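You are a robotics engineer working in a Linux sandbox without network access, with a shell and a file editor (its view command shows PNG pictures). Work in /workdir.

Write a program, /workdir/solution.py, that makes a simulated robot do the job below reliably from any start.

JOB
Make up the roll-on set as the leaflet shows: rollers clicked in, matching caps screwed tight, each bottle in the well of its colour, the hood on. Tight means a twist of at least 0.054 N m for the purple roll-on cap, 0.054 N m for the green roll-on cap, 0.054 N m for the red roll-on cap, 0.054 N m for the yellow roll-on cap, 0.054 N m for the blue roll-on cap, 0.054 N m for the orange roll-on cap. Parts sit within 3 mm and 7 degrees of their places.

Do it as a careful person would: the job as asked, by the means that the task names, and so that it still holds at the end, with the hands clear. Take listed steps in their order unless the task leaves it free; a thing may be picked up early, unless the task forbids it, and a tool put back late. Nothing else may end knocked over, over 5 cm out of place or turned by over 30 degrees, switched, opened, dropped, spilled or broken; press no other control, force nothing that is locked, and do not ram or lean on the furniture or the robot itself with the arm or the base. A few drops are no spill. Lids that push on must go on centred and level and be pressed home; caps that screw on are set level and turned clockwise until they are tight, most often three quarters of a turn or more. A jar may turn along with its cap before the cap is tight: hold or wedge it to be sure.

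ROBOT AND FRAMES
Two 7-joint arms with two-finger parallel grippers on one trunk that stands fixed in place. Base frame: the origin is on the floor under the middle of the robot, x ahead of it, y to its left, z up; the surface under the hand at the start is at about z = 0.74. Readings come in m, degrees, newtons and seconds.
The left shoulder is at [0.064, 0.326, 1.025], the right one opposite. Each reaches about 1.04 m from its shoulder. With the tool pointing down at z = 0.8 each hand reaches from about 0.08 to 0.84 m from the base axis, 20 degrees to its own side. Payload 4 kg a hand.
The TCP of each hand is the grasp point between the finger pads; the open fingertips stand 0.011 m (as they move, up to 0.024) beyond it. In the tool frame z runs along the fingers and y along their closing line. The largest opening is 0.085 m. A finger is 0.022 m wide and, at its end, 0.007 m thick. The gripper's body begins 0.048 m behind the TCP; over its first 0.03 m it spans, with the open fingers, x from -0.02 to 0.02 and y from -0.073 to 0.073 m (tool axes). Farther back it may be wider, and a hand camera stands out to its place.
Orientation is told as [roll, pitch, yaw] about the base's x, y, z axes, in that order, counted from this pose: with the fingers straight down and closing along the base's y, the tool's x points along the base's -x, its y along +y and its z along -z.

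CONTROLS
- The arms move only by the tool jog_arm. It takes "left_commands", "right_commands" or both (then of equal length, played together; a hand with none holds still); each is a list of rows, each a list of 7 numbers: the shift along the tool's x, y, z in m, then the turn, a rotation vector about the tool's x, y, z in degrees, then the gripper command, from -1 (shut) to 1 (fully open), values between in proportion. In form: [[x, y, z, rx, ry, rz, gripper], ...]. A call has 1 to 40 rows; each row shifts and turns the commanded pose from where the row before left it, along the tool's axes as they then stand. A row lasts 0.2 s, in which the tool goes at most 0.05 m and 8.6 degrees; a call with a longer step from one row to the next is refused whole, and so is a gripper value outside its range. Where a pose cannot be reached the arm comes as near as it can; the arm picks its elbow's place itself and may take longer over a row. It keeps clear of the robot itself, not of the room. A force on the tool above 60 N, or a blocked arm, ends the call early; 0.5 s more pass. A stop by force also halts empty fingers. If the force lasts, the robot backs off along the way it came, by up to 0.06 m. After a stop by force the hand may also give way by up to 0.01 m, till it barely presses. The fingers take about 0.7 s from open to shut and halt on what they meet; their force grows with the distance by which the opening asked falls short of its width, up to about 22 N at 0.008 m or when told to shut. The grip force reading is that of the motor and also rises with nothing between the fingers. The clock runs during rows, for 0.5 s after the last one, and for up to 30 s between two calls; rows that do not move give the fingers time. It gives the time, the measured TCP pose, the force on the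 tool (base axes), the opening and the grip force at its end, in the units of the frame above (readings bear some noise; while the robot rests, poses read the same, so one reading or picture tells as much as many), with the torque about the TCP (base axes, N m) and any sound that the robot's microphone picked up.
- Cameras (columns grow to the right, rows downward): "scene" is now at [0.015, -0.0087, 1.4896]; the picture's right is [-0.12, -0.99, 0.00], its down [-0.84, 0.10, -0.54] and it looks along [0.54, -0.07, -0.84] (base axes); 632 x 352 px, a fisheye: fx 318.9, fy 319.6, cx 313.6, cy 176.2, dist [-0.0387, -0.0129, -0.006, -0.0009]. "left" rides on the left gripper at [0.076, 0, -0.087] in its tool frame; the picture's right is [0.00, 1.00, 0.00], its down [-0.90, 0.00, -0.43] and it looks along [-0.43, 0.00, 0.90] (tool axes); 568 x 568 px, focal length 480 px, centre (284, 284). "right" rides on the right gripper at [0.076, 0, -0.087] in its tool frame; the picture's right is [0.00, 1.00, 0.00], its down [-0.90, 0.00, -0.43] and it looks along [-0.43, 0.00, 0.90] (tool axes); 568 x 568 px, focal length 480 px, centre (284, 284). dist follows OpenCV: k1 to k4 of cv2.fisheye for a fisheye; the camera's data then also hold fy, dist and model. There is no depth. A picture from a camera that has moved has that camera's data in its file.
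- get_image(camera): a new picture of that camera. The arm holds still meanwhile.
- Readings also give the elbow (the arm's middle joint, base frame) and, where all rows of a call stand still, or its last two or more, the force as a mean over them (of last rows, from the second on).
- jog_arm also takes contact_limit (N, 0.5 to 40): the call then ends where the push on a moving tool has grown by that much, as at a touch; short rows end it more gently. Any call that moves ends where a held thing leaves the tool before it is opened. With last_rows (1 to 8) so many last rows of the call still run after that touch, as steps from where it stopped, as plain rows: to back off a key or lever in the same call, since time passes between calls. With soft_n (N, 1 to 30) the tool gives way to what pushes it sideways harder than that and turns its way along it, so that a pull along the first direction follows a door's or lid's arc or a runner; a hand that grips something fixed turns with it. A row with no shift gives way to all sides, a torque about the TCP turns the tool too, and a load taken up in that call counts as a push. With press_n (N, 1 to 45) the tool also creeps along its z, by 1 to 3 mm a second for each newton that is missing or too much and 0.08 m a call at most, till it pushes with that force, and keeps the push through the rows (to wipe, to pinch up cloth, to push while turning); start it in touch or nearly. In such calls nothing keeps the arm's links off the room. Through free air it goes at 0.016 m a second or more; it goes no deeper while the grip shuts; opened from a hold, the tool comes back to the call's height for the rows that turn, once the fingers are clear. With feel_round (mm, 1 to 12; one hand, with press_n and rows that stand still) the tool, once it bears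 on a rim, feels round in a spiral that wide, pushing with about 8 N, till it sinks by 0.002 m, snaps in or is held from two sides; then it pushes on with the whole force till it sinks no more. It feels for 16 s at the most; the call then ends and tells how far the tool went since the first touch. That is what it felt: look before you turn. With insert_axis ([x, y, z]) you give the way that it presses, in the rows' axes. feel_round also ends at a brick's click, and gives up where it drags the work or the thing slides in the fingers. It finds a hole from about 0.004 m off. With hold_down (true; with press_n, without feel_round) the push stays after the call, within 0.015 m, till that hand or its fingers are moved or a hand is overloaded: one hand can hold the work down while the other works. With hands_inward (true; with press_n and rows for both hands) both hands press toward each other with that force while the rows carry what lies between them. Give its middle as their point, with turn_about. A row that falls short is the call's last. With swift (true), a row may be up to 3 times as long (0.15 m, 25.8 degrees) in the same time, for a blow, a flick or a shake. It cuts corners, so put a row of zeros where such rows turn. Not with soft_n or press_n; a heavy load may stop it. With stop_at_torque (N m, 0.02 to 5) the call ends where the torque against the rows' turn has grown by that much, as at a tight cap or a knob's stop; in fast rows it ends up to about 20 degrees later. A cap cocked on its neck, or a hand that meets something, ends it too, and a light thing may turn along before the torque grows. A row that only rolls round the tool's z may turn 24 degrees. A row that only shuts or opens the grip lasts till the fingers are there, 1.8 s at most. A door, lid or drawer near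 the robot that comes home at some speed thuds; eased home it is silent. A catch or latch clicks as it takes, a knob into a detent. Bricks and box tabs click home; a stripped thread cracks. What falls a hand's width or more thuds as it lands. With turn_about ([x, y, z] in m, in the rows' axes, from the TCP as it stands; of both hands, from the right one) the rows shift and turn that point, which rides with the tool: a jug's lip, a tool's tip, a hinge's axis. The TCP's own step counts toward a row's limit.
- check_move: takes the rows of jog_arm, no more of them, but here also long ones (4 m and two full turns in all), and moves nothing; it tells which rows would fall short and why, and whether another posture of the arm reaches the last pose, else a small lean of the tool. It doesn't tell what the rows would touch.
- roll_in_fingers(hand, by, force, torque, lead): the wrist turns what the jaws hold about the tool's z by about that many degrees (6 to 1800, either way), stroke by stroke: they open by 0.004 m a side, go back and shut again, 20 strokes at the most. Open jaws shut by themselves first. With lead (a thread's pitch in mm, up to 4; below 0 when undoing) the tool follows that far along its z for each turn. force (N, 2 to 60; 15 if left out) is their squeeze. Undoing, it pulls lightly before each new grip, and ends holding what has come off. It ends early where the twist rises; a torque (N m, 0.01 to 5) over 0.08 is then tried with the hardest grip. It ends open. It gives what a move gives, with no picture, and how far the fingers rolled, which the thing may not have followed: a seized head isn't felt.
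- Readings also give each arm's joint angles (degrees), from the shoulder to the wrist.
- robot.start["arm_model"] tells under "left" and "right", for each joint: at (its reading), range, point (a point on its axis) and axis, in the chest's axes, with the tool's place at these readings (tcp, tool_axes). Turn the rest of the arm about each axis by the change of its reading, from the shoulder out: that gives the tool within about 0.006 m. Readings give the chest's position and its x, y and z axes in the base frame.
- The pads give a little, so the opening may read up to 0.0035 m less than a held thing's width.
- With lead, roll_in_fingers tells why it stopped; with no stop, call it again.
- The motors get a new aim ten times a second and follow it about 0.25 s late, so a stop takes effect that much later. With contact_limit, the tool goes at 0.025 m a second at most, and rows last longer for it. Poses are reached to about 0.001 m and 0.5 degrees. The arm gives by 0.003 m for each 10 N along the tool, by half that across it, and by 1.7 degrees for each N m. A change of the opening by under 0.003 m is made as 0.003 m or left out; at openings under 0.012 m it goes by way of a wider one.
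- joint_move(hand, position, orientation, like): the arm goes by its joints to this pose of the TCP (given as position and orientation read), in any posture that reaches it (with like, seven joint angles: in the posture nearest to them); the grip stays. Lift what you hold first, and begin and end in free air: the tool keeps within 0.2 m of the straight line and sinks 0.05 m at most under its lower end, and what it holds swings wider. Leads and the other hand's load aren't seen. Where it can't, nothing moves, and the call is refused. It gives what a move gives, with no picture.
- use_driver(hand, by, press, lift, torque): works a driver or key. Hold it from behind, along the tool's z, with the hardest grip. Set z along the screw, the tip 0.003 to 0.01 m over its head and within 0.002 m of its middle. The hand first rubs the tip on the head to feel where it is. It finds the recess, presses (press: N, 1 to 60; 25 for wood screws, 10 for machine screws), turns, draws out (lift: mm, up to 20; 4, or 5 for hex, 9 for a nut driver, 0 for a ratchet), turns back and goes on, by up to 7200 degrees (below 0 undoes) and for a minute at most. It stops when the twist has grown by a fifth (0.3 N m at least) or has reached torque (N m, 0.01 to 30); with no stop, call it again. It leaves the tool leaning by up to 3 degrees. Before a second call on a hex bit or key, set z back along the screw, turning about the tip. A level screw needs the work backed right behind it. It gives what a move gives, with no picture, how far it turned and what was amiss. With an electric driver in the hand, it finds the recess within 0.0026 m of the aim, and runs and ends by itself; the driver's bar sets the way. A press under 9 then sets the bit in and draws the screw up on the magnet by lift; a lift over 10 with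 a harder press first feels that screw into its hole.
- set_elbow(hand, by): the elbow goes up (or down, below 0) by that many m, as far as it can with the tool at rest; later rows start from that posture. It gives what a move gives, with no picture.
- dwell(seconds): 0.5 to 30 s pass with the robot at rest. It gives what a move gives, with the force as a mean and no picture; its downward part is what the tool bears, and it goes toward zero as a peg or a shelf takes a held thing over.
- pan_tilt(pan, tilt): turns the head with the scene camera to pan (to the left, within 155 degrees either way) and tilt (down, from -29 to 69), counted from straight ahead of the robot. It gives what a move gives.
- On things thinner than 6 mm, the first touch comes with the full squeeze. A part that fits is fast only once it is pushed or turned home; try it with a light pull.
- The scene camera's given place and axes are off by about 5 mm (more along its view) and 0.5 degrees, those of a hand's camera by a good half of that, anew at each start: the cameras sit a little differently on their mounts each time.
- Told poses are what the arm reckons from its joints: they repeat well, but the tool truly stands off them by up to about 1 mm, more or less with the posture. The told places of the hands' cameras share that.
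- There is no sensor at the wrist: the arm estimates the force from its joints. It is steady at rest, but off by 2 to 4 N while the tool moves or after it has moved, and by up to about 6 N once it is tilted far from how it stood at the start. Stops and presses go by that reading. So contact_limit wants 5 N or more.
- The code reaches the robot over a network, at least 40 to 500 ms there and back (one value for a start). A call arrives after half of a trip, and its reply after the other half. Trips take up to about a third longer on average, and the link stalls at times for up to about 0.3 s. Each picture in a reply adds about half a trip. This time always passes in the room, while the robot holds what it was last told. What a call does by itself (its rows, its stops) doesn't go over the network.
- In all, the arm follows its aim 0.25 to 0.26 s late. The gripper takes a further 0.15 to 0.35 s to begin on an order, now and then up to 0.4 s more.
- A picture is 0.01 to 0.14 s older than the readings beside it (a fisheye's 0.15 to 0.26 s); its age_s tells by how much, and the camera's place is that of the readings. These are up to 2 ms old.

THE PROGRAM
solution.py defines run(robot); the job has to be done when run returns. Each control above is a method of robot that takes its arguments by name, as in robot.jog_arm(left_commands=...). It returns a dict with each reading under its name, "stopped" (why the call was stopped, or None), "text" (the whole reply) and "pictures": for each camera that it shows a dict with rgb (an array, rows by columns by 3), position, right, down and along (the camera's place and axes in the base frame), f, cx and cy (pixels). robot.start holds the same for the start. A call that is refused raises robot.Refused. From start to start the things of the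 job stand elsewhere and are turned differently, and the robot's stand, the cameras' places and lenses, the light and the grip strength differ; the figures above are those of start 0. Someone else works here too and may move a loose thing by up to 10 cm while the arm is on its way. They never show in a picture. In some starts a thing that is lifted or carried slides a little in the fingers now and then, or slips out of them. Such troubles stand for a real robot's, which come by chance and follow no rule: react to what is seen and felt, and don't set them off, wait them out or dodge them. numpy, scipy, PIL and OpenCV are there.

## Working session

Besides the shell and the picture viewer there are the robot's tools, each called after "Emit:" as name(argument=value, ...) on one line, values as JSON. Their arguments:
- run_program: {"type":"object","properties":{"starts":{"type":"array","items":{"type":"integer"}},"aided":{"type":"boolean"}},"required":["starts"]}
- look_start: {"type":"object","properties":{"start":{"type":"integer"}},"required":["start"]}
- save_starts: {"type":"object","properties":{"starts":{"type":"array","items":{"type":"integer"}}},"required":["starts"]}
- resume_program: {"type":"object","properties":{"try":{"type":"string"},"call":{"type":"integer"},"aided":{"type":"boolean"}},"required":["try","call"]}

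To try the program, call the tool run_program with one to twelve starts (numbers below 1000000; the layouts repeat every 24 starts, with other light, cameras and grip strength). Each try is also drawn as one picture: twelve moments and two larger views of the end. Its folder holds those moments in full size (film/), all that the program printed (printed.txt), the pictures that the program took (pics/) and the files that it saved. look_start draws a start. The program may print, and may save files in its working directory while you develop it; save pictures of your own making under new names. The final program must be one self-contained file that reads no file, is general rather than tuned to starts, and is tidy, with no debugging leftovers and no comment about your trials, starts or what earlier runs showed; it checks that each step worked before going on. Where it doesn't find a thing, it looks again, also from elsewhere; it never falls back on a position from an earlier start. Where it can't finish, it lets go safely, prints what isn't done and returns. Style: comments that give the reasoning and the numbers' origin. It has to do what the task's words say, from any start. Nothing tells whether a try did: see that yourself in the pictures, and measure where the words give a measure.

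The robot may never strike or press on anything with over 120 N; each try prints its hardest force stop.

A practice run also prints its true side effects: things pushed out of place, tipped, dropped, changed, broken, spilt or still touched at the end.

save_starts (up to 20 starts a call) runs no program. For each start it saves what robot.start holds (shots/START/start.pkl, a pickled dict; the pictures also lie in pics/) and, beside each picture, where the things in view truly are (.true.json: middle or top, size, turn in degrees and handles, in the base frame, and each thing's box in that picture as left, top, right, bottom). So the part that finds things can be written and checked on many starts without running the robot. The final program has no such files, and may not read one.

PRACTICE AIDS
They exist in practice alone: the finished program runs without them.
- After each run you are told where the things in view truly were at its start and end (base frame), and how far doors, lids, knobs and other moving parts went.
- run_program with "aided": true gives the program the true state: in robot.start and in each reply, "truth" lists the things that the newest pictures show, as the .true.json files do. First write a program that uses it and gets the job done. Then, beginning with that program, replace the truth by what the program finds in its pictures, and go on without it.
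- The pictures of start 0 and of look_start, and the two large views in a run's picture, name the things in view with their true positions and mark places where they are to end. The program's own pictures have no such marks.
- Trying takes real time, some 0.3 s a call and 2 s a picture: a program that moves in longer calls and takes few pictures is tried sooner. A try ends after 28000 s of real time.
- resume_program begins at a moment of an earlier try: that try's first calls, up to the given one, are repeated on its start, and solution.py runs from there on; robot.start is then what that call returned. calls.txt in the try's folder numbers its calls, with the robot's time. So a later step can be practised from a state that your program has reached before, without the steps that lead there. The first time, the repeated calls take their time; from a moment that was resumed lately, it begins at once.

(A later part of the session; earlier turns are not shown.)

```bash
cd /workdir; cat src/30_vision.py
```

```text
# ---------------------------------------------------------------- pictures

# Log green/red and log blue/red of each colour, less those of the table's wood.
HUES = {"purple": (-0.3, 0.64), "green": (0.83, 0.4), "red": (-0.86, -0.72), "yellow": (-0.03, -1.06),
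        "blue": (0.58, 1.46), "orange": (-0.43, -1.06), "white": (0.14, 0.37)}


class Camera:
    """A hand camera: its lens, its place on the hand, and how it sees the table's wood."""

    def __init__(self, mount, picture):
        self.mount = mount
        self.focal = picture["f"]
        # The told centre counts from a pixel's corner, OpenCV from its middle.
        self.centre = np.array([picture["cx"], picture["cy"]]) - 0.5
        self.size = picture["rgb"].shape[:2]
        self.wood = None

    def project(self, tool, points):
        seen = (tool @ self.mount).inverse().apply(points)
        return seen[..., :2] / np.maximum(seen[..., 2:], 0.01) * self.focal + self.centre

    def covered(self, tool, solids, rim):
        """The pixels that convex solids cover, and a rim around them."""
        mask = np.zeros(self.size, np.uint8)
        for points in solids:
            pixels = np.clip(self.project(tool, points), -5000, 5000)
            cv2.fillConvexPoly(mask, cv2.convexHull(np.round(pixels).astype(np.int32)), 1)
        return cv2.dilate(mask, np.ones((2 * rim + 1, 2 * rim + 1), np.uint8)) > 0

    def blind(self, opening, load=None):
        """The pixels behind the fingers and what they hold. The rim of 10 allows for the links' rough shape."""
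        solids = [lattice(*box, 1.0) for box in finger_boxes(opening)]
        return self.covered(Pose([0, 0, 0]), solids + ([] if load is None else [load]), 10)


def sample(image, pixels):
    """The image's values at the pixels; NaN outside it."""
    flat = pixels.reshape(-1, 2).astype(np.float32)
    count = len(flat)
    flat = np.resize(flat, (count // 1000 + 1, 1000, 2)) if count else np.zeros((1, 1, 2), np.float32)
    values = cv2.remap(image, flat[..., 0], flat[..., 1], cv2.INTER_LINEAR,
                       borderMode=cv2.BORDER_CONSTANT, borderValue=(np.nan,) * 4)
    return values.reshape(-1, *image.shape[2:])[:count].reshape(pixels.shape[:-1] + image.shape[2:])


def ramp(values, zero, one):
    return np.clip((values - zero) / (one - zero), 0, 1)


def mean_of(values, axis=None, empty=np.nan):
    """The mean of the values that are not NaN."""
    count = np.isfinite(values).sum(axis)
    return np.where(count > 0, np.nansum(values, axis) / np.maximum(count, 1), empty)


def likeness(tone, colour):
    """How much a tone, counted from the wood's, is like a colour: 1 for the colour itself, 0 for wood and other colours."""
    bright, green, blue = np.moveaxis(tone, -1, 0)
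    hue = np.array(HUES[colour])
    along = (green * hue[0] + blue * hue[1]) / (hue @ hue)
    aside = (green * hue[1] - blue * hue[0]) / np.linalg.norm(hue)
    # Warm light from the table moves purple and green across their hue, and the others only along it.
    spread = 0.33 if colour in ("purple", "green") else 0.17
    like = np.clip(along, 0, 1) * np.exp(-(aside / (0.06 + spread * np.hypot(green, blue))) ** 2)
    # White lies on the way from wood to blue, and differs from the black holders by brightness.
    return like * ramp(along, 2.2, 1.6) * ramp(bright, -0.5, -0.2) if colour == "white" else like


class View:
    """A picture as logarithms of brightness, green/red and blue/red, each less that of the table's wood.
    That takes out the light's strength and colour, and a shadow changes the first of them alone."""

    def __init__(self, rgb, camera, tool, blind=False):
        self.camera, self.tool = camera, tool
        smooth = cv2.GaussianBlur(rgb.astype(np.float32), (0, 0), 0.8) + 6
        log = np.log(smooth)
        self.tone = np.dstack([np.log(smooth.mean(2)), log[..., 1] - log[..., 0], log[..., 2] - log[..., 0]])
        self.tone[blind] = np.nan
        self.cues = {}

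    @property
    def eye(self):
        return (self.tool @ self.camera.mount).p

    def project(self, points):
        return self.camera.project(self.tool, points)

    def cue(self, name):
        """The last three are kept, which bounds the memory that a survey takes."""
        image = self.cues.pop(name) if name in self.cues else self.work_out(name).astype(np.float32)
        self.cues = dict([*self.cues.items(), (name, image)][-3:])
        return image

    def at(self, name, points):
        if name in HUES:
            return likeness(sample(self.tone, self.project(points)) - self.camera.wood, name)
        return sample(self.cue(name), self.project(points))

    def work_out(self, name):
        """An image that is about 1 on things of one kind, 0 on wood and NaN where nothing can be told."""
        if name in HUES:
            return likeness(self.tone - self.camera.wood, name)
        bright, green, blue = np.moveaxis(self.tone - self.camera.wood, 2, 0)
        if name == "shade":
            return 1 - np.exp(bright)
        if name == "bare":
            return ramp(np.hypot(green * 2, blue), 0.24, 0.2) * ramp(bright, -1.3, -1.2)
        if name == "black":
            return ramp(np.hypot(green - HUES["white"][0], blue - HUES["white"][1]), 0.2, 0.15) * ramp(bright, -0.15, -0.2)
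        if name == "tint":
            # The hood's top greys the wood by 0.25 to 0.5, and its walls by 0.15 less.
            return np.clip(cv2.GaussianBlur(blue + green, (0, 0), 1.0) / 0.3, -0.2, 1.7)
        # Brightness is counted from the lighter wood nearby, since the arms cast wide, soft shadows.
        small = cv2.resize(np.nan_to_num(np.minimum(bright, 0.3)), None, fx=0.125, fy=0.125)
        around = cv2.GaussianBlur(ndimage.percentile_filter(small, 65, 21), (0, 0), 4)
        dark = cv2.resize(around, bright.shape[::-1]) - bright
        if name == "dark":
            return dark
        if name == "solid":
            return np.maximum(ramp(np.hypot(green * 2, blue), 0.12, 0.42), ramp(dark, 0.2, 0.7))
        if name == "walnut":
            # The plinth is 0.5 darker and 0.1 redder than the table; its recess's walls are to count no more.
            return (ramp(dark, 0.0, 0.6) + ramp(cv2.GaussianBlur(green, (0, 0), 0.8), 0.0, -0.12)) / 2
        if name == "dark wood":
            return ramp(dark, 0.0, 0.6) * ramp(np.hypot(green * 2, blue), 0.48, 0.36)
        raise KeyError(name)


# ---------------------------------------------------------------- outlines

# Each shape is a list of convex solids in the thing's own axes.
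SHAPES = {
    "bottle": [lathe((0, 9.3), (1, 10), (48.5, 10), (51, 8.6), (52.5, 6.7)), lathe((52, 6.5), (62, 6.5))],
    "roller": [lathe((0, 6.65), (8, 6.65), (9.5, 5.2)), lathe((-7, 3.6), (-6, 4.4), (0, 4.4))],
    "cap": [lathe((0, 9.8), (24.3, 9.8), (25, 9.1))],
    "block": [ring(WELL_RADIUS, BLOCK[2]) + [x, 0, 0] for x in WELL_STEPS],
    "plinth": [box_points((PLINTH[0] - 0.001, PLINTH[1] - 0.0007, PLINTH[2] - 0.0005))],
    "hood": [box_points((HOOD[0], HOOD[1], 0.0)) + UP * HOOD[2]],
}
WELL = [ring(WELL_RADIUS, WELL_DEPTH)]
NECK = [lathe((47.5, 10), (48.5, 10), (51, 8.6), (52.5, 6.7)), SHAPES["bottle"][1]]
# The rubber pads of the open fingers, in tool axes: 22 x 37 mm, 1.6 mm thick, the tips' corners rounded by 5 mm.
PAD_EDGE = np.r_[ring(0.0049, 0, 24)[:7, :2] + [0.006, 0.0061], [[0.0109, -0.0263]]]
PADS = [np.array([[0.0004 + x * flip, y * side, z] for x, z in PAD_EDGE for flip in (1, -1) for y in (0.0425, 0.0441)])
        for side in (1, -1)]
CUES = {"bottle": "solid", "roller": "white", "block": "dark", "plinth": "walnut", "hood": "tint"}


def outline(view, shape, pose):
    """Points on the shape's outline (own axes), every 3 pixels, and the outward normals in the picture."""
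    hulls = []
    for solid in shape:
        pixels = view.project(pose.apply(solid)).astype(np.float32)
        order = cv2.convexHull(pixels, returnPoints=False, clockwise=False)[:, 0]
        hulls.append((pixels[order], solid[order]))
    points, normals = [], []
    for pixels, corners in hulls:
        sides = np.roll(pixels, -1, 0) - pixels
        lengths = np.linalg.norm(sides, axis=1) + 1e-9
        starts = np.r_[0, np.cumsum(lengths)]
        ticks = np.arange(0, starts[-1], max(3, starts[-1] / 400))
        side = np.searchsorted(starts, ticks, "right") - 1
        share = ((ticks - starts[side]) / lengths[side])[:, None]
        normal = np.c_[sides[side, 1], -sides[side, 0]] / lengths[side, None]
        outside = pixels[side] + share * sides[side] + normal
        keep = np.ones(len(ticks), bool)
        for other, _ in hulls:
            if other is not pixels:
                edge = np.roll(other, -1, 0) - other
                facing = np.c_[edge[:, 1], -edge[:, 0]] / (np.linalg.norm(edge, axis=1)[:, None] + 1e-9)
                keep &= (outside @ facing.T - (other * facing).sum(1)).max(1) > 1
        points.append((corners[side] + share * (np.roll(corners, -1, 0) - corners)[side])[keep])
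        normals.append(normal[keep])
    return np.vstack(points), np.vstack(normals)


def uncovered(view, cue, things):
    """The cue, less what the things cover. The hood covers nothing."""
    solids = [thing.pose.apply(thing.points()) for thing in things if thing.kind != "hood"]
    return np.where(view.camera.covered(view.tool, solids, 3), np.float32(np.nan), view.cue(cue))


class Sighting:
    """One shape, sought by one cue in several views. What other things cover is left out."""

    def __init__(self, views, shape, cue, others=()):
        self.shape = shape
        corners = np.vstack(shape)
        self.middle = (corners.min(0) + corners.max(0)) / 2
        self.long_axis = np.ptp(corners, axis=0).argmax()
        self.layers = [(view, uncovered(view, cue, others)) for view in views]

    def profiles(self, pose, offsets):
        """The cue across the outline, at these offsets (pixels, outward)."""
        for view, image in self.layers:
            points, normals = outline(view, self.shape, pose)
            pixels = view.project(pose.apply(points))
            yield view, points, normals, pixels, sample(image, pixels[:, None] + normals[:, None] * offsets[:, None])

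    def contrast(self, pose):
        """How much stronger the cue is just inside the outline than just outside.
        It counts for less where few points are seen, or where only a part of the shape's length fits."""
        found = np.vstack([np.zeros((0, 2))] + [
            np.c_[points[:, self.long_axis], values[:, 0] - values[:, 1]]
            for _, points, _, _, values in self.profiles(pose, np.array([-2.5, 2.5]))])
        along, steps = found[np.isfinite(found[:, 1])].T
        if not len(steps):
            return 0.0
        sixth = np.digitize(along, np.linspace(along.min(), along.max(), 7)[1:-1])
        means = ndimage.mean(steps, sixth, np.unique(sixth))
        return float((means.mean() - means.std() / 2) * len(steps) / (len(steps) + 10))

    def moved(self, pose, shift, spin):
        pivot, R = pose.apply(self.middle), turn("z", spin)
        return Pose(pivot + shift + R @ (pose.p - pivot), R @ pose.R)

    def settle(self, pose, shift, spin):
        """The best of all poses within a level shift and a spin. The root keeps a few strong edges from winning."""
        spans = np.diag([shift, shift, spin])
        trials = lattice((-1, 1), (-1, 1), (-1, 1), 0.17)
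        offsets = np.arange(-40, 40.1, 0.5)
        votes = -1e-6 * abs(trials).sum(1)
        for view, points, normals, pixels, values in self.profiles(pose, offsets):
            fall = np.sqrt(np.fmax(0, -ndimage.gaussian_filter1d(values, 2.4, axis=1, order=1, truncate=2)))
            motion = [((view.project(self.moved(pose, [x, y, 0], a).apply(points)) - pixels) * normals).sum(1)
                      for x, y, a in spans]
            index = np.clip(np.rint((trials @ motion - offsets[0]) * 2), 0, len(offsets) - 1).astype(int)
            votes += fall[np.arange(len(points)), index].sum(1)
        x, y, a = trials[votes.argmax()] @ spans
        return self.moved(pose, [x, y, 0], a)

    def edges(self, pose, reach):
        """For each outline point, the steepest fall of the cue within reach (pixels)."""
        offsets = np.arange(-reach - 1.5, reach + 1.51, 0.25)
        found = []
        for view, points, normals, pixels, values in self.profiles(pose, offsets):
            seen = np.isfinite(values).all(1)
            if seen.sum() >= 8:
                fall = -ndimage.gaussian_filter1d(values[seen], 3, axis=1, order=1, mode="nearest")[:, 6:-6]
                # A view's points share their errors, so together they count as 50 at the most.
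                weight = ramp(fall.max(1), 0, max(np.percentile(fall.max(1), 70), 1e-6)) * min(1, 50 / seen.sum())
                targets = pixels[seen] + normals[seen] * offsets[6:-6][fall.argmax(1)][:, None]
                found.append((view, points[seen], normals[seen], targets, weight))
        return found

    def solve(self, place, spread, reaches):
        """The parameters, all zero at first, for which place() puts the outline on the edges.
        Spread is how far each may be off. One more parameter takes up the edge's shift by blur."""
        spread = np.r_[spread, 0.5]
        x = np.zeros(len(spread))
        for reach in reaches:
            edges = self.edges(place((x * spread)[:-1]), reach)
            if not edges:
                break

            def misfit(trial):
                pose = place((trial * spread)[:-1])
                return trial[-1] * spread[-1] + np.concatenate([
                    ((view.project(pose.apply(points)) - targets) * normals).sum(1)
                    for view, points, normals, targets, _ in edges])

            errors = misfit(x)
            slopes = np.array([misfit(x + 0.01 * way) - errors for way in np.eye(len(x))]) / 0.01
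            step = np.zeros(len(x))
            for _ in range(6):
                weights = np.concatenate([edge[4] for edge in edges]) / (1 + ((errors + step @ slopes) * 3 / reach) ** 2)
                step = -np.linalg.solve(slopes * weights @ slopes.T + np.eye(len(x)), slopes * weights @ errors + x)
            x += step
        return (x * spread)[:-1]

    def refine(self, pose, shift=0.006, spin=3.0, rise=0.0):
        """The pose, shifted and turned on the table to fit; its height may change by about rise."""
        pose = self.settle(pose, shift, spin)
        x = self.solve(lambda x: self.moved(pose, x[:3], x[3]), [0.003, 0.003, rise, spin], (4, 3, 2, 2))
        return self.moved(pose, x[:3], x[3])


def calibrate(camera, shots):
    """Takes pictures of the table, each with the pose of the open hand. The table's middle is mostly bare wood.
    The camera's place on the hand is told about 3 mm and 0.3 degrees wrong; the pads show it ten times better,
    and in the mean of the pictures they stand before an even ground."""
    patch = lattice((0.36, 0.72), (-0.45, 0.3), (TABLE, TABLE), 0.006)
    tones = [sample(View(rgb, camera, tool, camera.blind(FULL_OPENING)).tone, camera.project(tool, patch)) for rgb, tool in shots]
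< truncated lines 285-309 >
... height):
        """The view's image as it falls on a level plane at this height."""
        seen, camera = (view.tool @ view.camera.mount).inverse(), view.camera
        lens = np.array([[camera.focal, 0, camera.centre[0]], [0, camera.focal, camera.centre[1]], UP])
        plane = np.c_[seen.R[:, 1] * self.cell, seen.R[:, 0] * self.cell, seen.apply(self.points[0, 0] + UP * height)]
        return cv2.warpPerspective(image, lens @ plane, (len(self.ys), len(self.xs)),
                                   flags=cv2.INTER_LINEAR | cv2.WARP_INVERSE_MAP, borderValue=np.nan)

    def layers(self, views, cue, height, others=()):
        return np.array([self.lay(view, uncovered(view, cue, others), height) for view in views])

    def offsets(self, radius):
        ticks = np.arange(-round(radius / self.cell), round(radius / self.cell) + 1) * self.cell
        return np.meshgrid(ticks, ticks, indexing="ij")

    @staticmethod
    def stand_out(image, inner, outer):
        """The mean under one template less that under another, where enough of both is seen."""
        means = []
        for template in (inner, outer):
            kernel = template.astype(np.float32) / template.sum()
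            seen = cv2.filter2D(np.isfinite(image).astype(np.float32), -1, kernel, borderType=cv2.BORDER_CONSTANT)
            total = cv2.filter2D(np.nan_to_num(image).astype(np.float32), -1, kernel, borderType=cv2.BORDER_CONSTANT)
            means.append(np.where(seen > (0.6 if template is inner else 0.25), total / np.maximum(seen, 0.1), np.nan))
        return means[0] - means[1]

    def peaks(self, score, apart, least, count):
        score = np.nan_to_num(score)
        tops = np.argwhere((score == ndimage.maximum_filter(score, round(2 * apart / self.cell))) & (score > least))
        return sorted(map(tuple, tops), key=lambda cell: -score[cell])[:count]

    def spots(self, views, cue, height, radius, gap, others):
        """Places where the cue fills a disc but not the ring at the gap's distance around it."""
        away = np.hypot(*self.offsets(gap + 0.004))
        disc, rim = away <= radius, (away >= gap) & (away <= gap + 0.004)
        score = self.stand_out(mean_of(self.layers(views, cue, height, others), 0), disc, rim)
        return [self.points[cell] for cell in self.peaks(score, 0.012, 0.15, 30)]


def facing(views, point, count=3):
    """The views that show a point, the nearest first."""
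    seen = [view for view in views if np.isfinite(sample(view.tone, view.project(point + ring(0.012, 0, 6)))).all()]
    return sorted(seen, key=lambda view: np.linalg.norm(view.eye - point))[:count]


def fit_box(sighting, pose):
    """A box's pose, from one that is up to 25 mm off. The edge of a thing beside it is easily taken
    for one of its own, so the fit starts from all around."""
    starts = [sighting.settle(pose + pose.R @ shift, 0.008, 4.0) for shift in (0 * UP, *ring(0.014, 0, 4))]
    return max((sighting.refine(start, 0.004, 1.5) for start in starts), key=sighting.contrast)


def find_box(views, kind, others):
    """Matches for the plinth, the block or the hood, each with its score."""
    length, width, height = BOXES[kind]
    grid = Map(AREA, VOXEL)
    cue = "dark wood" if kind == "plinth" else CUES[kind]
    image = mean_of(grid.layers(views, cue, TABLE + height, others), 0)
    table = table_cells(views)
    image[~table] = np.nan
    if kind == "hood":
        # The wood under it shows through just one pane, and so is less grey than paper or the black holder.
        opaque = ramp(mean_of(grid.layers(views, cue, TABLE, others), 0, 0.0), 1.2, 1.4).astype(np.float32)
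    dx, dy = grid.offsets(length / 2 + 0.02)
    yaws, scores = np.arange(-180, 0, 3.0), []
    for yaw in yaws:
        c, s, _ = level_way(yaw)
        along, across = dx * c + dy * s, dy * c - dx * s
        u, v = abs(along) - length / 2, abs(across) - width / 2
        inner = (u < 0) & (v < 0)
        rim = (u < 0.012) & (v < 0.012) & ~inner
        if kind == "block":
            to_well = np.hypot(abs(u[..., None] + length / 2 - WELL_STEPS[3:]).min(-1), v + width / 2)
            score = grid.stand_out(image, to_well < WELL_RADIUS - 0.002, inner & (to_well > WELL_RADIUS + 0.001))
        elif kind == "plinth":
            # Its edge alone is still seen when the block is in it.
            inner &= (u > -0.01) | (v > -0.01)
            score = grid.stand_out(image, inner, rim) + grid.stand_out(image, inner & (u > -0.02), rim & (v < 0))
        else:
            # Its far side may be seen against a leaflet, which is as grey; both ends and the other side must show.
            ends = [(along * way > length / 2 - 0.02) & (v < 0) for way in (1, -1)]
            sides = [(across * way > 0) & (u < 0) for way in (1, -1)]
            steps = [np.nan_to_num(grid.stand_out(image, inner & part, rim & part)) for part in ends + sides]
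            score = 2 * np.minimum.reduce([*steps[:2], np.maximum(*steps[2:])])
            score *= ramp(cv2.filter2D(opaque, -1, inner / inner.sum()), 0.5, 0.15)
        scores.append(np.nan_to_num(score) * table)
    scores = np.array(scores)
    found = []
    for cell in grid.peaks(scores.max(0), 0.02, 0.3, 4):
        sighting = Sighting(facing(views, grid.points[cell] + UP * (TABLE + height), 4), SHAPES[kind], CUES[kind], others)
        pose = standing(*grid.points[cell][:2], TABLE, yaws[scores[(slice(None),) + cell].argmax()])
        pose = fit_box(sighting, pose)
        found.append((Thing(kind, pose), (sighting.contrast(pose) + scores.max(0)[cell]) / 2))
    return found


def resting_poses(kind, point):
    """The ways in which a round part can rest with its middle over a point: on its side, and upright."""
    radius, low, high = ROUND[kind]
    middle = (low + high) / 2
    poses = [lying(*(point - level_way(h) * middle)[:2], TABLE + radius, h) for h in range(0, 360, 20)]
    return poses, standing(*point[:2], TABLE - low)


def label_colour(views, bottle):
    """The colour of a bottle's two coloured bands, and how fully the views show it there."""
    votes, total = np.zeros(len(COLOURS)), 1.0
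    normals = ring(1.0, 0, 24) @ bottle.pose.R.T
    for view, height in itertools.product(views, (0.008, 0.011, 0.014, 0.038, 0.041, 0.044)):
        points = bottle.pose.apply(ring(ROUND["bottle"][0], height, 24))
        sight = view.eye - points
        frontal = np.maximum(0, (sight * normals).sum(1) / np.linalg.norm(sight, axis=1) - 0.2)
        shown = np.array([view.at(colour, points) for colour in COLOURS])
        votes += np.nansum(shown * frontal, 1)
        total += frontal[np.isfinite(shown[0])].sum()
    return COLOURS[votes.argmax()], votes.max() / total


def read_block(views, block):
    """Turns the block's pose so that its labels are on its -y side, and gives each colour's well along its x."""
    poses = [block.pose, block.pose @ Pose([0, 0, 0], turn("z", 180))]
    votes = np.zeros((2, len(COLOURS), len(WELL_STEPS)))
    label = lattice((-0.007, 0.007), (-BLOCK[1] / 2, -BLOCK[1] / 2), (0.017, 0.023), 0.003)
    for (side, pose), view in itertools.product(enumerate(poses), views):
        sight = view.eye - pose.apply(label[0])
        frontal = max(0, -sight @ pose.R[:, 1] / np.linalg.norm(sight) - 0.15)
        points = pose.apply(label + np.outer(WELL_STEPS, [1, 0, 0])[:, None])
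        votes[side] += [mean_of(view.at(colour, points), 1, 0.0) * frontal for colour in COLOURS]
    side = votes.max(2).min(1).argmax()
    wells = votes[side].argmax(1)
    if len(set(wells)) < len(COLOURS) or votes[side].max(1).min() < 0.03:
        raise Trouble("the block's labels cannot be read")
    block.pose = poses[side]
    return dict(zip(COLOURS, WELL_STEPS[wells]))


def open_end_lead(views, cap):
    """Above zero if the cap's pose has its ends right; a close, slanting view adds up to about 0.5.
    An open end is darker in its middle than on its rim, and far darker than the cap's side."""
    lead, radius = 0.0, ROUND["cap"][0]
    for view, (height, outward) in itertools.product(views, ((0.0, -1), (ROUND["cap"][2], 1))):
        sight = cap.pose.inverse().apply(view.eye) - UP * height
        frontal = outward * sight[2] / np.linalg.norm(sight) - 0.25
        side = [level_way(heading_of(sight) + a) * radius + UP * (height - outward * 0.006) for a in range(-50, 51, 10)]
        middle, rim, side = (np.percentile(view.at("dark", cap.pose.apply(np.array(points))), share) for points, share
                             in ((ring(0.0035, height), 75), (ring(0.0082, height), 40), (side, 50)))
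        # This sum is 0.6 at the most for a closed end, and 1 at the least for an open one.
        hollow = middle - rim + (middle - side) / 2
        if frontal > 0 and np.isfinite(hollow):
            lead -= outward * frontal * np.clip(hollow - 0.8, -0.3, 0.3) / np.linalg.norm(sight)
    return lead


def turned_over(thing):
    """The thing's pose with its two ends exchanged."""
    return thing.pose @ Pose(UP * sum(ROUND[thing.kind][1:]), turn("x", 180))


def sight_of(views, thing, others):
    cue = thing.colour if thing.kind == "cap" else CUES[thing.kind]
    return Sighting(views, SHAPES[thing.kind], cue, [other for other in others if other is not thing])


def rest_on_table(views, thing, others):
    """Tries every way in which a round part can rest about where it is; gives the best one's contrast."""
    sighting = sight_of(views, thing, others)
    for _ in range(2):
        sides, upright = resting_poses(thing.kind, thing.middle)
        # A roller does not stay on its narrow plug.
        poses = sorted(sides, key=sighting.contrast)[-3:] + [upright] * (thing.kind != "roller")
        poses = [sighting.settle(pose, 0.005, 12.0) for pose in poses]
        # From above, a short part on its end looks much like one on its side, which is far more likely.
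        odds = [1, 1, 1, 1 if thing.kind == "bottle" else 0.8]
        thing.pose = poses[np.argmax([sighting.contrast(pose) * odd for pose, odd in zip(poses, odds)])]
        if sighting.contrast(thing.pose) < 0.12:
            return 0.0
    thing.pose = sighting.refine(thing.pose, 0.002, 12.0)
    if thing.kind == "cap" and open_end_lead(views, thing) < 0:
        thing.pose = turned_over(thing)
    return sighting.contrast(thing.pose)


def find_round(views, kind, colour, others, count):
    """Matches for a bottle, a roller or one colour's cap, each with its score."""
    grid = Map(AREA, 0.002)
    radius, low, high = ROUND[kind]
    small = [other for other in others if other.kind in ROUND]
    searches = [(radius, radius * 0.75, (high - low) * 0.6, count + 4)]
    if kind == "bottle":
        searches.append((0.05, 0.007, 0.018, count + 8))
    found = []
    for height, disc, gap, most in searches:
        spots = grid.spots(views, colour if kind == "cap" else CUES[kind], TABLE + height, disc, gap, small)
        spots = [spot + UP * (TABLE + radius) for spot in spots]
        for spot in [spot for spot in spots if all(other.distance(spot[None])[0] > 0.002 for other in others)][:most]:
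            thing = Thing(kind, Pose(spot), colour)
            near = facing(views, spot, 4)
            score = rest_on_table(near, thing, others)
            if score > 0:
                # Parts of the set lie free, unlike glints on the other kits and drawings on the leaflets.
                around = ring(0.022, TABLE) + [*thing.middle[:2], 0]
                bare = [sample(uncovered(view, "bare", others + [thing]), view.project(around)) for view in near]
                score *= 0.4 + 0.6 * mean_of(np.array(bare), empty=0.0)
                if kind == "bottle":
                    thing.colour, shown = label_colour(facing(views, thing.middle, 9), thing)
                    score *= ramp(shown, 0.03, 0.15)
                found.append((thing, score))
    return found


def table_cells(views):
    """Which cells of the room's map lie on the table: its bare wood, and all that is behind that."""
    grid = Map(AREA, VOXEL)
    bare = ndimage.binary_opening(mean_of(grid.layers(views, "bare", TABLE), 0, 0.0) > 0.6, iterations=2)
    labels, _ = ndimage.label(bare)
    cells = np.argwhere(labels == np.bincount(labels[bare]).argmax())[:, ::-1]
    table = np.zeros(bare.shape, np.uint8)
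    cv2.fillConvexPoly(table, cv2.convexHull(np.r_[cells, cells + [0, len(grid.xs)]].astype(np.int32)), 1)
    return table > 0


def carved(views, things):
    """Level by level from the table up, the cells that may be filled: a ray that ends on bare wood,
    or on one of the things, met nothing else."""
    grid = Map(AREA, VOXEL)
    parts = [thing.pose.apply(thing.points()) for thing in things]
    free = [np.where(view.camera.covered(view.tool, parts, 6), np.float32(1), view.cue("bare")) for view in views]
    free = [cv2.erode(np.nan_to_num(image), np.ones((5, 5), np.uint8)) for image in free]
    filled = ndimage.binary_erosion(table_cells(views), iterations=2, border_value=1)
    for height in np.arange(0.5, 30) * VOXEL:
        for view, image in zip(views, free):
            filled = filled & ~(grid.lay(view, image, TABLE + height) > 0.5)
        yield filled


def foreign_heights(views, things):
    """How high anything but the set's parts may stand on each cell."""
    grid = Map(AREA, VOXEL)
    levels = list(carved(views, things))
    seen = ndimage.binary_erosion(np.isfinite(grid.layers(views, "bare", TABLE)).any(0), iterations=2)
    heights = np.sum(levels, 0) * VOXEL * seen
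    # Rays pass a wide, flat thing too steeply to show that it is flat. The black roller holder is one.
    black = ndimage.binary_opening(mean_of(grid.layers(views, "black", TABLE + 0.014), 0, 0.0) > 0.6, iterations=2)
    holder = ndimage.binary_dilation(ndimage.binary_fill_holes(black), iterations=3)
    heights[holder] = np.minimum(heights[holder], 0.015)
    # What reaches the map's far edge is a leaflet: 0.27 m high, leaning back from its foot by 20 degrees.
    # Gaps are closed where it shows drawings of wood, and where the hood hides its foot.
    paper = ndimage.grey_opening(levels[0] & ~holder, (3, 15), mode="nearest")
    labels, _ = ndimage.label(ndimage.grey_closing(paper, (11, 1), mode="nearest"))
    leaflets = np.isin(labels, labels[-1]) & (labels > 0)
    hidden = next(carved(views, [thing for thing in things if thing.kind != "hood"]))
    leaflets |= ndimage.grey_closing(leaflets, (1, round(0.3 / VOXEL)), mode="nearest") & hidden
    # The opening has also shaved the corners of one that stands askew.
    leaflets = ndimage.binary_dilation(leaflets, np.ones((3, 1)), 2, levels[0])
    depth = np.cumsum(np.maximum.accumulate(leaflets, 0), 0) * VOXEL
    # Its first cell is the blur of its foot. Reckoning with 18 degrees leaves a margin that grows with the height.
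    return np.where(depth > 0, np.clip((depth - 1.5 * VOXEL) / math.tan(math.radians(18)), 0, 0.27), heights)
```

```bash
cd /workdir; sed -n 280,312p src/30_vision.py; cat src/40_arm.py
```

```text
    """Takes pictures of the table, each with the pose of the open hand. The table's middle is mostly bare wood.
    The camera's place on the hand is told about 3 mm and 0.3 degrees wrong; the pads show it ten times better,
    and in the mean of the pictures they stand before an even ground."""
    patch = lattice((0.36, 0.72), (-0.45, 0.3), (TABLE, TABLE), 0.006)
    tones = [sample(View(rgb, camera, tool, camera.blind(FULL_OPENING)).tone, camera.project(tool, patch)) for rgb, tool in shots]
    camera.wood = np.nanmedian(np.vstack(tones), 0)
    hand, told = Pose([0, 0, 0]), camera.mount
    sighting = Sighting([View(np.mean([rgb for rgb, _ in shots], 0), camera, hand)], PADS, "shade")
    for spin, reaches in ((0.0, (40, 30, 20, 12, 8)), (1.0, (6, 4, 2, 2, 2))):
        def place(x, first=camera.mount):
            camera.mount = Pose([0, 0, 0], Rotation.from_rotvec(x[3:], degrees=True).as_matrix()) @ (first + x[:3])
            return hand

        place(sighting.solve(place, [0.005] * 3 + [spin] * 3, reaches))
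    if np.linalg.norm(camera.mount.p - told.p) > 0.015:
        print("a camera does not make out its fingers; its told place is used")
        camera.mount = told


# ---------------------------------------------------------------- finding things

class Map:
    """A grid over a part of the table, on which the views are laid together."""

    def __init__(self, area, cell):
        self.cell = cell
        self.xs, self.ys = (np.arange(low, high, cell) for low, high in area)
        self.points = np.stack(np.meshgrid(self.xs, self.ys, [0.0], indexing="ij"), -1)[:, :, 0]

    def lay(self, view, image, height):
        """The view's image as it falls on a level plane at this height."""
        seen, camera = (view.tool @ view.camera.mount).inverse(), view.camera
        lens = np.array([[camera.focal, 0, camera.centre[0]], [0, camera.focal, camera.centre[1]], UP])
# ---------------------------------------------------------------- the arms

# Room that a travelling hand leaves around itself: the arm's simple model is off by up to 16 mm.
TRAVEL_ROOM = 0.025
# It also stays above the height of a bottle, since someone may have moved one.
TRAVEL_FLOOR = TABLE + BOTTLE_HEIGHT + 0.012


class Dropped(Trouble):
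    """The thing in the fingers has left them."""


class Refusal(Trouble):
    """The robot would not do a call."""


class Link:
    """The robot, its latest readings and how many snaps it has heard."""

    def __init__(self, robot):
        self.robot = robot
        self.readings = robot.start
        self.snaps = 0

    def call(self, control, **arguments):
        try:
            reply = getattr(self.robot, control)(**arguments)
        except self.robot.Refused as refusal:
            raise Refusal(f"{control} was refused: {refusal}")
        if "left_position" in reply:
            self.readings = reply
        self.snaps += any("heard" in line and ("snap" in line or "click" in line) for line in reply["text"].split("\n"))
        return reply


class Arm:
    def __init__(self, link, room, name):
        self.link, self.room, self.name = link, room, name
        self.side = 1 if name == "left" else -1
        self.chain = Chain(link.robot.start, name)
        self.other = None
        self.order = self.width
        # The thing in the fingers, its pose in the tool's frame, and the tool's pose and opening when it was taken.
        self.load = None
        self.grasp = None
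        self.taken_at = None
        self.held_width = 0.0
        picture = link.robot.start["pictures"][name]
        told = Pose(picture["position"], np.array([picture["right"], picture["down"], picture["along"]]).T)
        mount = self.pose.inverse() @ told
        self.camera = Camera(Pose(mount.p, Rotation.from_matrix(mount.R).as_matrix()), picture)

    def reading(self, name):
        return np.array(self.link.readings[f"{self.name}_{name}"], float)

    @property
    def pose(self):
        return Pose(self.reading("position"), axes_from_angles(self.reading("orientation")))

    @property
    def joints(self):
        return self.reading("joint angles")

    @property
    def width(self):
        return float(self.reading("width"))

    def load_points(self):
        """What the load hides from the camera, in the tool's frame. The hood is clear."""
        return self.grasp.apply(self.load.points()) if self.load and self.load.kind != "hood" else None

    def picture(self):
        return self.link.call("get_image", camera=self.name)["pictures"][self.name]["rgb"]

    def look(self, at_load=False):
        """A view of the room, without what the load hides; or one of the load, in the frame SLIDING."""
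        if at_load:
            return View(self.picture(), self.camera, SLIDING, self.camera.blind(self.width))
        return View(self.picture(), self.camera, self.pose, self.camera.blind(self.width, self.load_points()))

    def run_rows(self, rows, **options):
        grip = min(1.0, 2 * self.order / FULL_OPENING - 1)
        rows = [[float(v) for v in row] + [grip] for row in rows]
        for first in range(0, len(rows), 40):
            reply = self.link.call("jog_arm", **{self.name + "_commands": rows[first:first + 40]}, **options)
            self.check_load()
            if reply["stopped"]:
                break
        return reply

    def check_load(self):
        if self.load and self.width < self.held_width - 0.004:
            thing, self.load = self.load, None
            raise Dropped(f"the {thing} slipped out of the fingers")

    def open(self, width):
        if self.load:
            self.load.pose, self.load = self.pose @ self.grasp, None
        if width != self.order:
            self.order = width
            self.run_rows([[0] * 6])

    def shut(self):
        self.order = 0.0
        self.run_rows([[0] * 6])

    def jog(self, goal, step=0.03, **options):
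        """A straight move. It is counted from the measured pose, so each one takes out the last one's error.
        The row at rest on its end makes the readings fit a picture taken after it."""
        here = self.pose
        shift = here.R.T @ (goal.p - here.p)
        spin = Rotation.from_matrix(here.R.T @ goal.R).as_rotvec(degrees=True)
        count = max(1, math.ceil(max(np.linalg.norm(shift) / step, np.linalg.norm(spin) / 6)))
        rows = [[*Rotation.from_rotvec(-spin * i / count, degrees=True).apply(shift / count), *spin / count]
                for i in range(count)]
        return self.run_rows(rows + [[0] * 6], **options)

    def shift(self, by, **options):
        return self.jog(self.pose + by, **options)

    def creep(self, goal, way=-UP):
        """Arrives within 0.7 mm across the way: the joints stick by 1 mm, but alike in short steps along one way.
        False if a step ends over 2 mm short: something is in the way, and further steps would lean on it."""
        for short in (0.004, 0.002, 0.0):
            self.jog(goal + -short * way)
            if (goal.p - self.pose.p) @ way > short + 0.0022:
                return False
        # The ends of the block show an error in the hand's heading too.
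        points = self.grasp.apply(self.load.points()) if self.load else np.zeros((1, 3))
        for _ in range(4):
            if np.linalg.norm(np.cross(self.pose.apply(points) - goal.apply(points), way), axis=1).max() > 0.0007:
                self.jog(goal + way * ((self.pose.p - goal.p) @ way))
        return True

    def feel_along(self, goal, way, distance):
        """Comes to the goal along a way, ready to stop at a touch, and creeps the last millimetres."""
        self.jog(goal + -distance * way)
        for _ in range(2):
            if not self.jog(goal + -0.006 * way, step=0.005, contact_limit=8)["stopped"]:
                break
        if np.linalg.norm(self.pose.p - goal.p) > 0.009 or not self.creep(goal, way):
            self.jog(goal + -distance * way)
            raise Trouble(f"the {self.name} hand met something")

    def feel_table(self):
        """Touches the table with the fingertips and gives its height as the arm reckons it.
        The force reading is rough, so the touch is made twice."""
        goal = self.pose + -0.008 * UP
        for _ in range(2):
            self.jog(goal, step=0.001, contact_limit=5)
        height = self.pose.apply(hand_points(self.width))[:, 2].min()
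        if abs(height - TABLE) > 0.004:
            raise Trouble(f"the {self.name} hand does not feel the table")
        return height

    def skin(self):
        points = hand_points(self.width)
        return np.vstack([points, self.grasp.apply(self.load.points())]) if self.load else points

    def clearance(self, points):
        """The least distance from points of this hand to the things in the room and to the other hand."""
        other = self.other.pose.apply(self.other.skin())
        near = points[((points > other.min(0) - 0.05) & (points < other.max(0) + 0.05)).all(1)]
        return cKDTree(other).query(near)[0].min(initial=self.room.clearance(points, [self.load]))

    def room_at(self, pose):
        points = pose.apply(self.skin())
        return min(points[:, 2].min() - TABLE, self.clearance(points))

    def can_hover(self, pose, room=0.012):
        return self.chain.posture(pose) is not None and self.room_at(pose) > room

    def travel_margin(self, points):
        """By how much the points of a travelling hand have more room than it needs."""
        return min(points[:, 2].min() - TRAVEL_FLOOR, self.clearance(points) - TRAVEL_ROOM)

    def clear_above(self, pose):
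        """The lowest pose straight above from which the hand can travel, so that a part which slips has not far to fall."""
        best, most, skin = pose, -math.inf, self.skin()
        for rise in np.arange(0, 0.25, 0.015):
            raised = self.chain.within_reach(pose + UP * rise) if rise else pose
            margin = self.travel_margin(raised.apply(skin))
            if margin > most + 0.002 and (not rise or self.chain.posture(raised) is not None):
                best, most = raised, margin
            if most > 0.012:
                break
        return best

    def margins_along(self, postures):
        """By how much the worst of these postures keeps each rule of travel: it has room, is off the trunk,
        stays over the table and not far above it, and holds an open bottle or a box about upright."""
        elbow, wrist, tcp, axes = self.chain.forward(postures)
        upright = self.load and self.load.kind in ("bottle", "block", "hood") and not self.load.lies
        yield self.chain.off_trunk(elbow, wrist, tcp).min()
        yield min(tcp[:, 0].min() - 0.25, 0.55 - abs(tcp[:, 1] - self.side * 0.05).max())
        yield TABLE + (0.4 if self.load else 0.6) - tcp[:, 2].max()
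        yield (axes @ self.grasp.R[:, 2])[:, 2].min() - 0.8 if upright else 0.0
        yield self.travel_margin((self.skin() @ axes.transpose(0, 2, 1) + tcp[:, None]).reshape(-1, 3))

    def routes(self, last, chance):
        """Clear paths from the present posture to another, as rows of joint angles: the direct one, ones on which
        the shoulder lifts the arm more and more, and ones that go round by chance."""
        first = self.joints
        share = np.linspace(0, 1, int(abs(last - first).max() / 3) + 12)[:, None]
        direct = first + share * (last - first)
        lifting = -np.sign(direct[:, 1:2]) * np.eye(7)[1] * np.minimum(1, abs(direct[:, 1:2]) / 25)
        bulge = np.minimum(1, 5 * np.minimum(share, 1 - share))
        least = [min(0.0, margin - 0.004) for margin in self.margins_along([first, last])]
        detours = [lifting * angle for angle in (0, 4, 8, 13, 19, 25)]
        detours += [lifting * chance.uniform(0, 25) + chance.normal(0, spread, 7) for spread in np.linspace(5, 40, 300)]
        for detour in detours:
            path = direct + bulge * detour
            in_range = (abs(path[1:-1]) < self.chain.limit - 1).all() and path[:, 3].min() > 3
            if in_range and all(margin >= bound for margin, bound in zip(self.margins_along(path), least)):
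                yield path

    def legs(self, path):
        """Cuts a path where turning the joints evenly would leave it, or would take the tool further
        from a straight line than joint_move allows."""
        start, ends, tcp = 0, [], self.chain.forward(path)[2]
        while start < len(path) - 1:
            for end in range(len(path) - 1, start, -1):
                share, part = np.linspace(0, 1, end - start + 1)[:, None], slice(start, end + 1)
                strays = abs(path[start] + share * (path[end] - path[start]) - path[part]).max()
                off_line = np.linalg.norm(tcp[start] + share * (tcp[end] - tcp[start]) - tcp[part], axis=1).max()
                if strays < 1.5 and off_line < 0.06 and tcp[part, 2].min() > min(tcp[start, 2], tcp[end, 2]) - 0.025:
                    break
            ends.append(path[end])
            start = end
        return ends

    def follow(self, path, end):
        """Goes along a path by the joints; false if the robot refuses a leg, which then has moved nothing."""
        for joints in self.legs(path):
            _, _, tcp, axes = self.chain.forward(joints)
            pose = end if np.array_equal(joints, path[-1]) else Pose(tcp[0], axes[0])
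            try:
                self.link.call("joint_move", hand=self.name, position=[float(v) for v in pose.p],
                               orientation=angles_from_axes(pose.R), like=[float(v) for v in joints])
            except Refusal:
                return False
            self.check_load()
        return True

    def travel(self, goal):
        """Up, across and down."""
        start, end = self.clear_above(self.pose), self.clear_above(goal)
        if np.linalg.norm(start.p - self.pose.p) > 0.002:
            self.jog(start)
        last = self.chain.posture(end, self.chain.posture(goal))
        if last is None:
            raise Trouble(f"the {self.name} hand does not reach")
        for refused in range(8):
            paths = self.routes(last, np.random.default_rng(refused))
            path = next(itertools.islice(paths, refused * 2, None), None)
            if path is not None and self.follow(path, end):
                break
        else:
            raise Trouble(f"no clear way for the {self.name} hand")
        self.jog(goal)
        if np.linalg.norm(self.pose.p - goal.p) > 0.008:
            raise Trouble(f"the {self.name} hand did not arrive")

    def step_over(self, goal):
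        """A short move that keeps the posture: straight if that is clear, else as little higher as it takes."""
        start = self.pose
        least = min(0.008, self.room_at(start), self.room_at(goal)) - 0.001
        for height in min(start.p[2], goal.p[2]) + np.arange(0, 0.15, 0.015):
            first, last = (pose + UP * max(0, height - pose.p[2]) for pose in (start, goal))
            if all(self.room_at(Pose(p, goal.R)) > least for p in np.linspace(first.p, last.p, 12)):
                break
        else:
            raise Trouble(f"no clear way for the {self.name} hand")
        for pose in (first, last):
            if min(np.linalg.norm(pose.p - end.p) for end in (start, goal)) > 0.001:
                self.jog(self.chain.within_reach(pose))
        self.jog(goal)

    def viewpoint(self, target, heading, tilt, distance):
        """The pose that has the target in the middle of the picture. At a tilt of 25 the camera looks straight down."""
        axes = tool_axes(heading, tilt)
        return Pose(target - axes @ self.camera.mount.apply(UP * distance), axes)

    def view_of(self, target, choices):
        """A view of the target from the first (heading, tilt, distance) that is free and within reach, or None."""
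        for choice in choices:
            pose = self.viewpoint(target, *choice)
            if self.can_hover(pose, 0.02):
                self.travel(pose)
                return self.look()
        return None

    def view_pair(self, goal, target, across, apart=0.07):
        """Two views of the target's points, from a hand's width before the goal pose and from either side.
        They give depth too, and they share the arm's small errors with the move that follows."""
        clear = (~self.camera.blind(self.width, self.load_points())).astype(np.float32)
        best, most = None, 0.0
        stands = ((0.075, 0.01), (0.075, -0.02), (0.11, -0.02), (0.075, 0.03), (0.11, 0.03), (0.075, 0.08), (0.075, 0.13))
        for swing, (back, lift), middle in itertools.product((0, 15, -15), stands, (0.0, -0.5, 0.5)):
            hover = Pose(goal.p + UP * lift - goal.R[:, 2] * back, turn("z", swing) @ goal.R)
            poses = [self.chain.within_reach(hover + across * apart * (middle + share)) for share in (-0.5, 0.5)]
            shown = min(np.nan_to_num(sample(clear, self.camera.project(pose, target))).mean() for pose in poses)
            # A swing of the wrist is only for an arm that cannot fold any further.
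            worth = shown * (0.5 if swing else 1)
            if worth > most + 0.1 and all(self.can_hover(pose) for pose in poses):
                best, most = poses, worth
        if best is None:
            raise Trouble(f"the {self.name} hand has no room to look")
        self.travel(best[0])
        views = [self.look()]
        self.step_over(best[1])
        return views + [self.look()]

    def park(self):
        """High up on its own side, out of the other arm's way and out of its pictures."""
        rest = Pose([0.33, self.side * 0.47, TABLE + 0.3], tool_axes(self.side * 20, 15))
        if np.linalg.norm(self.pose.p - rest.p) > 0.02:
            self.travel(rest)
```

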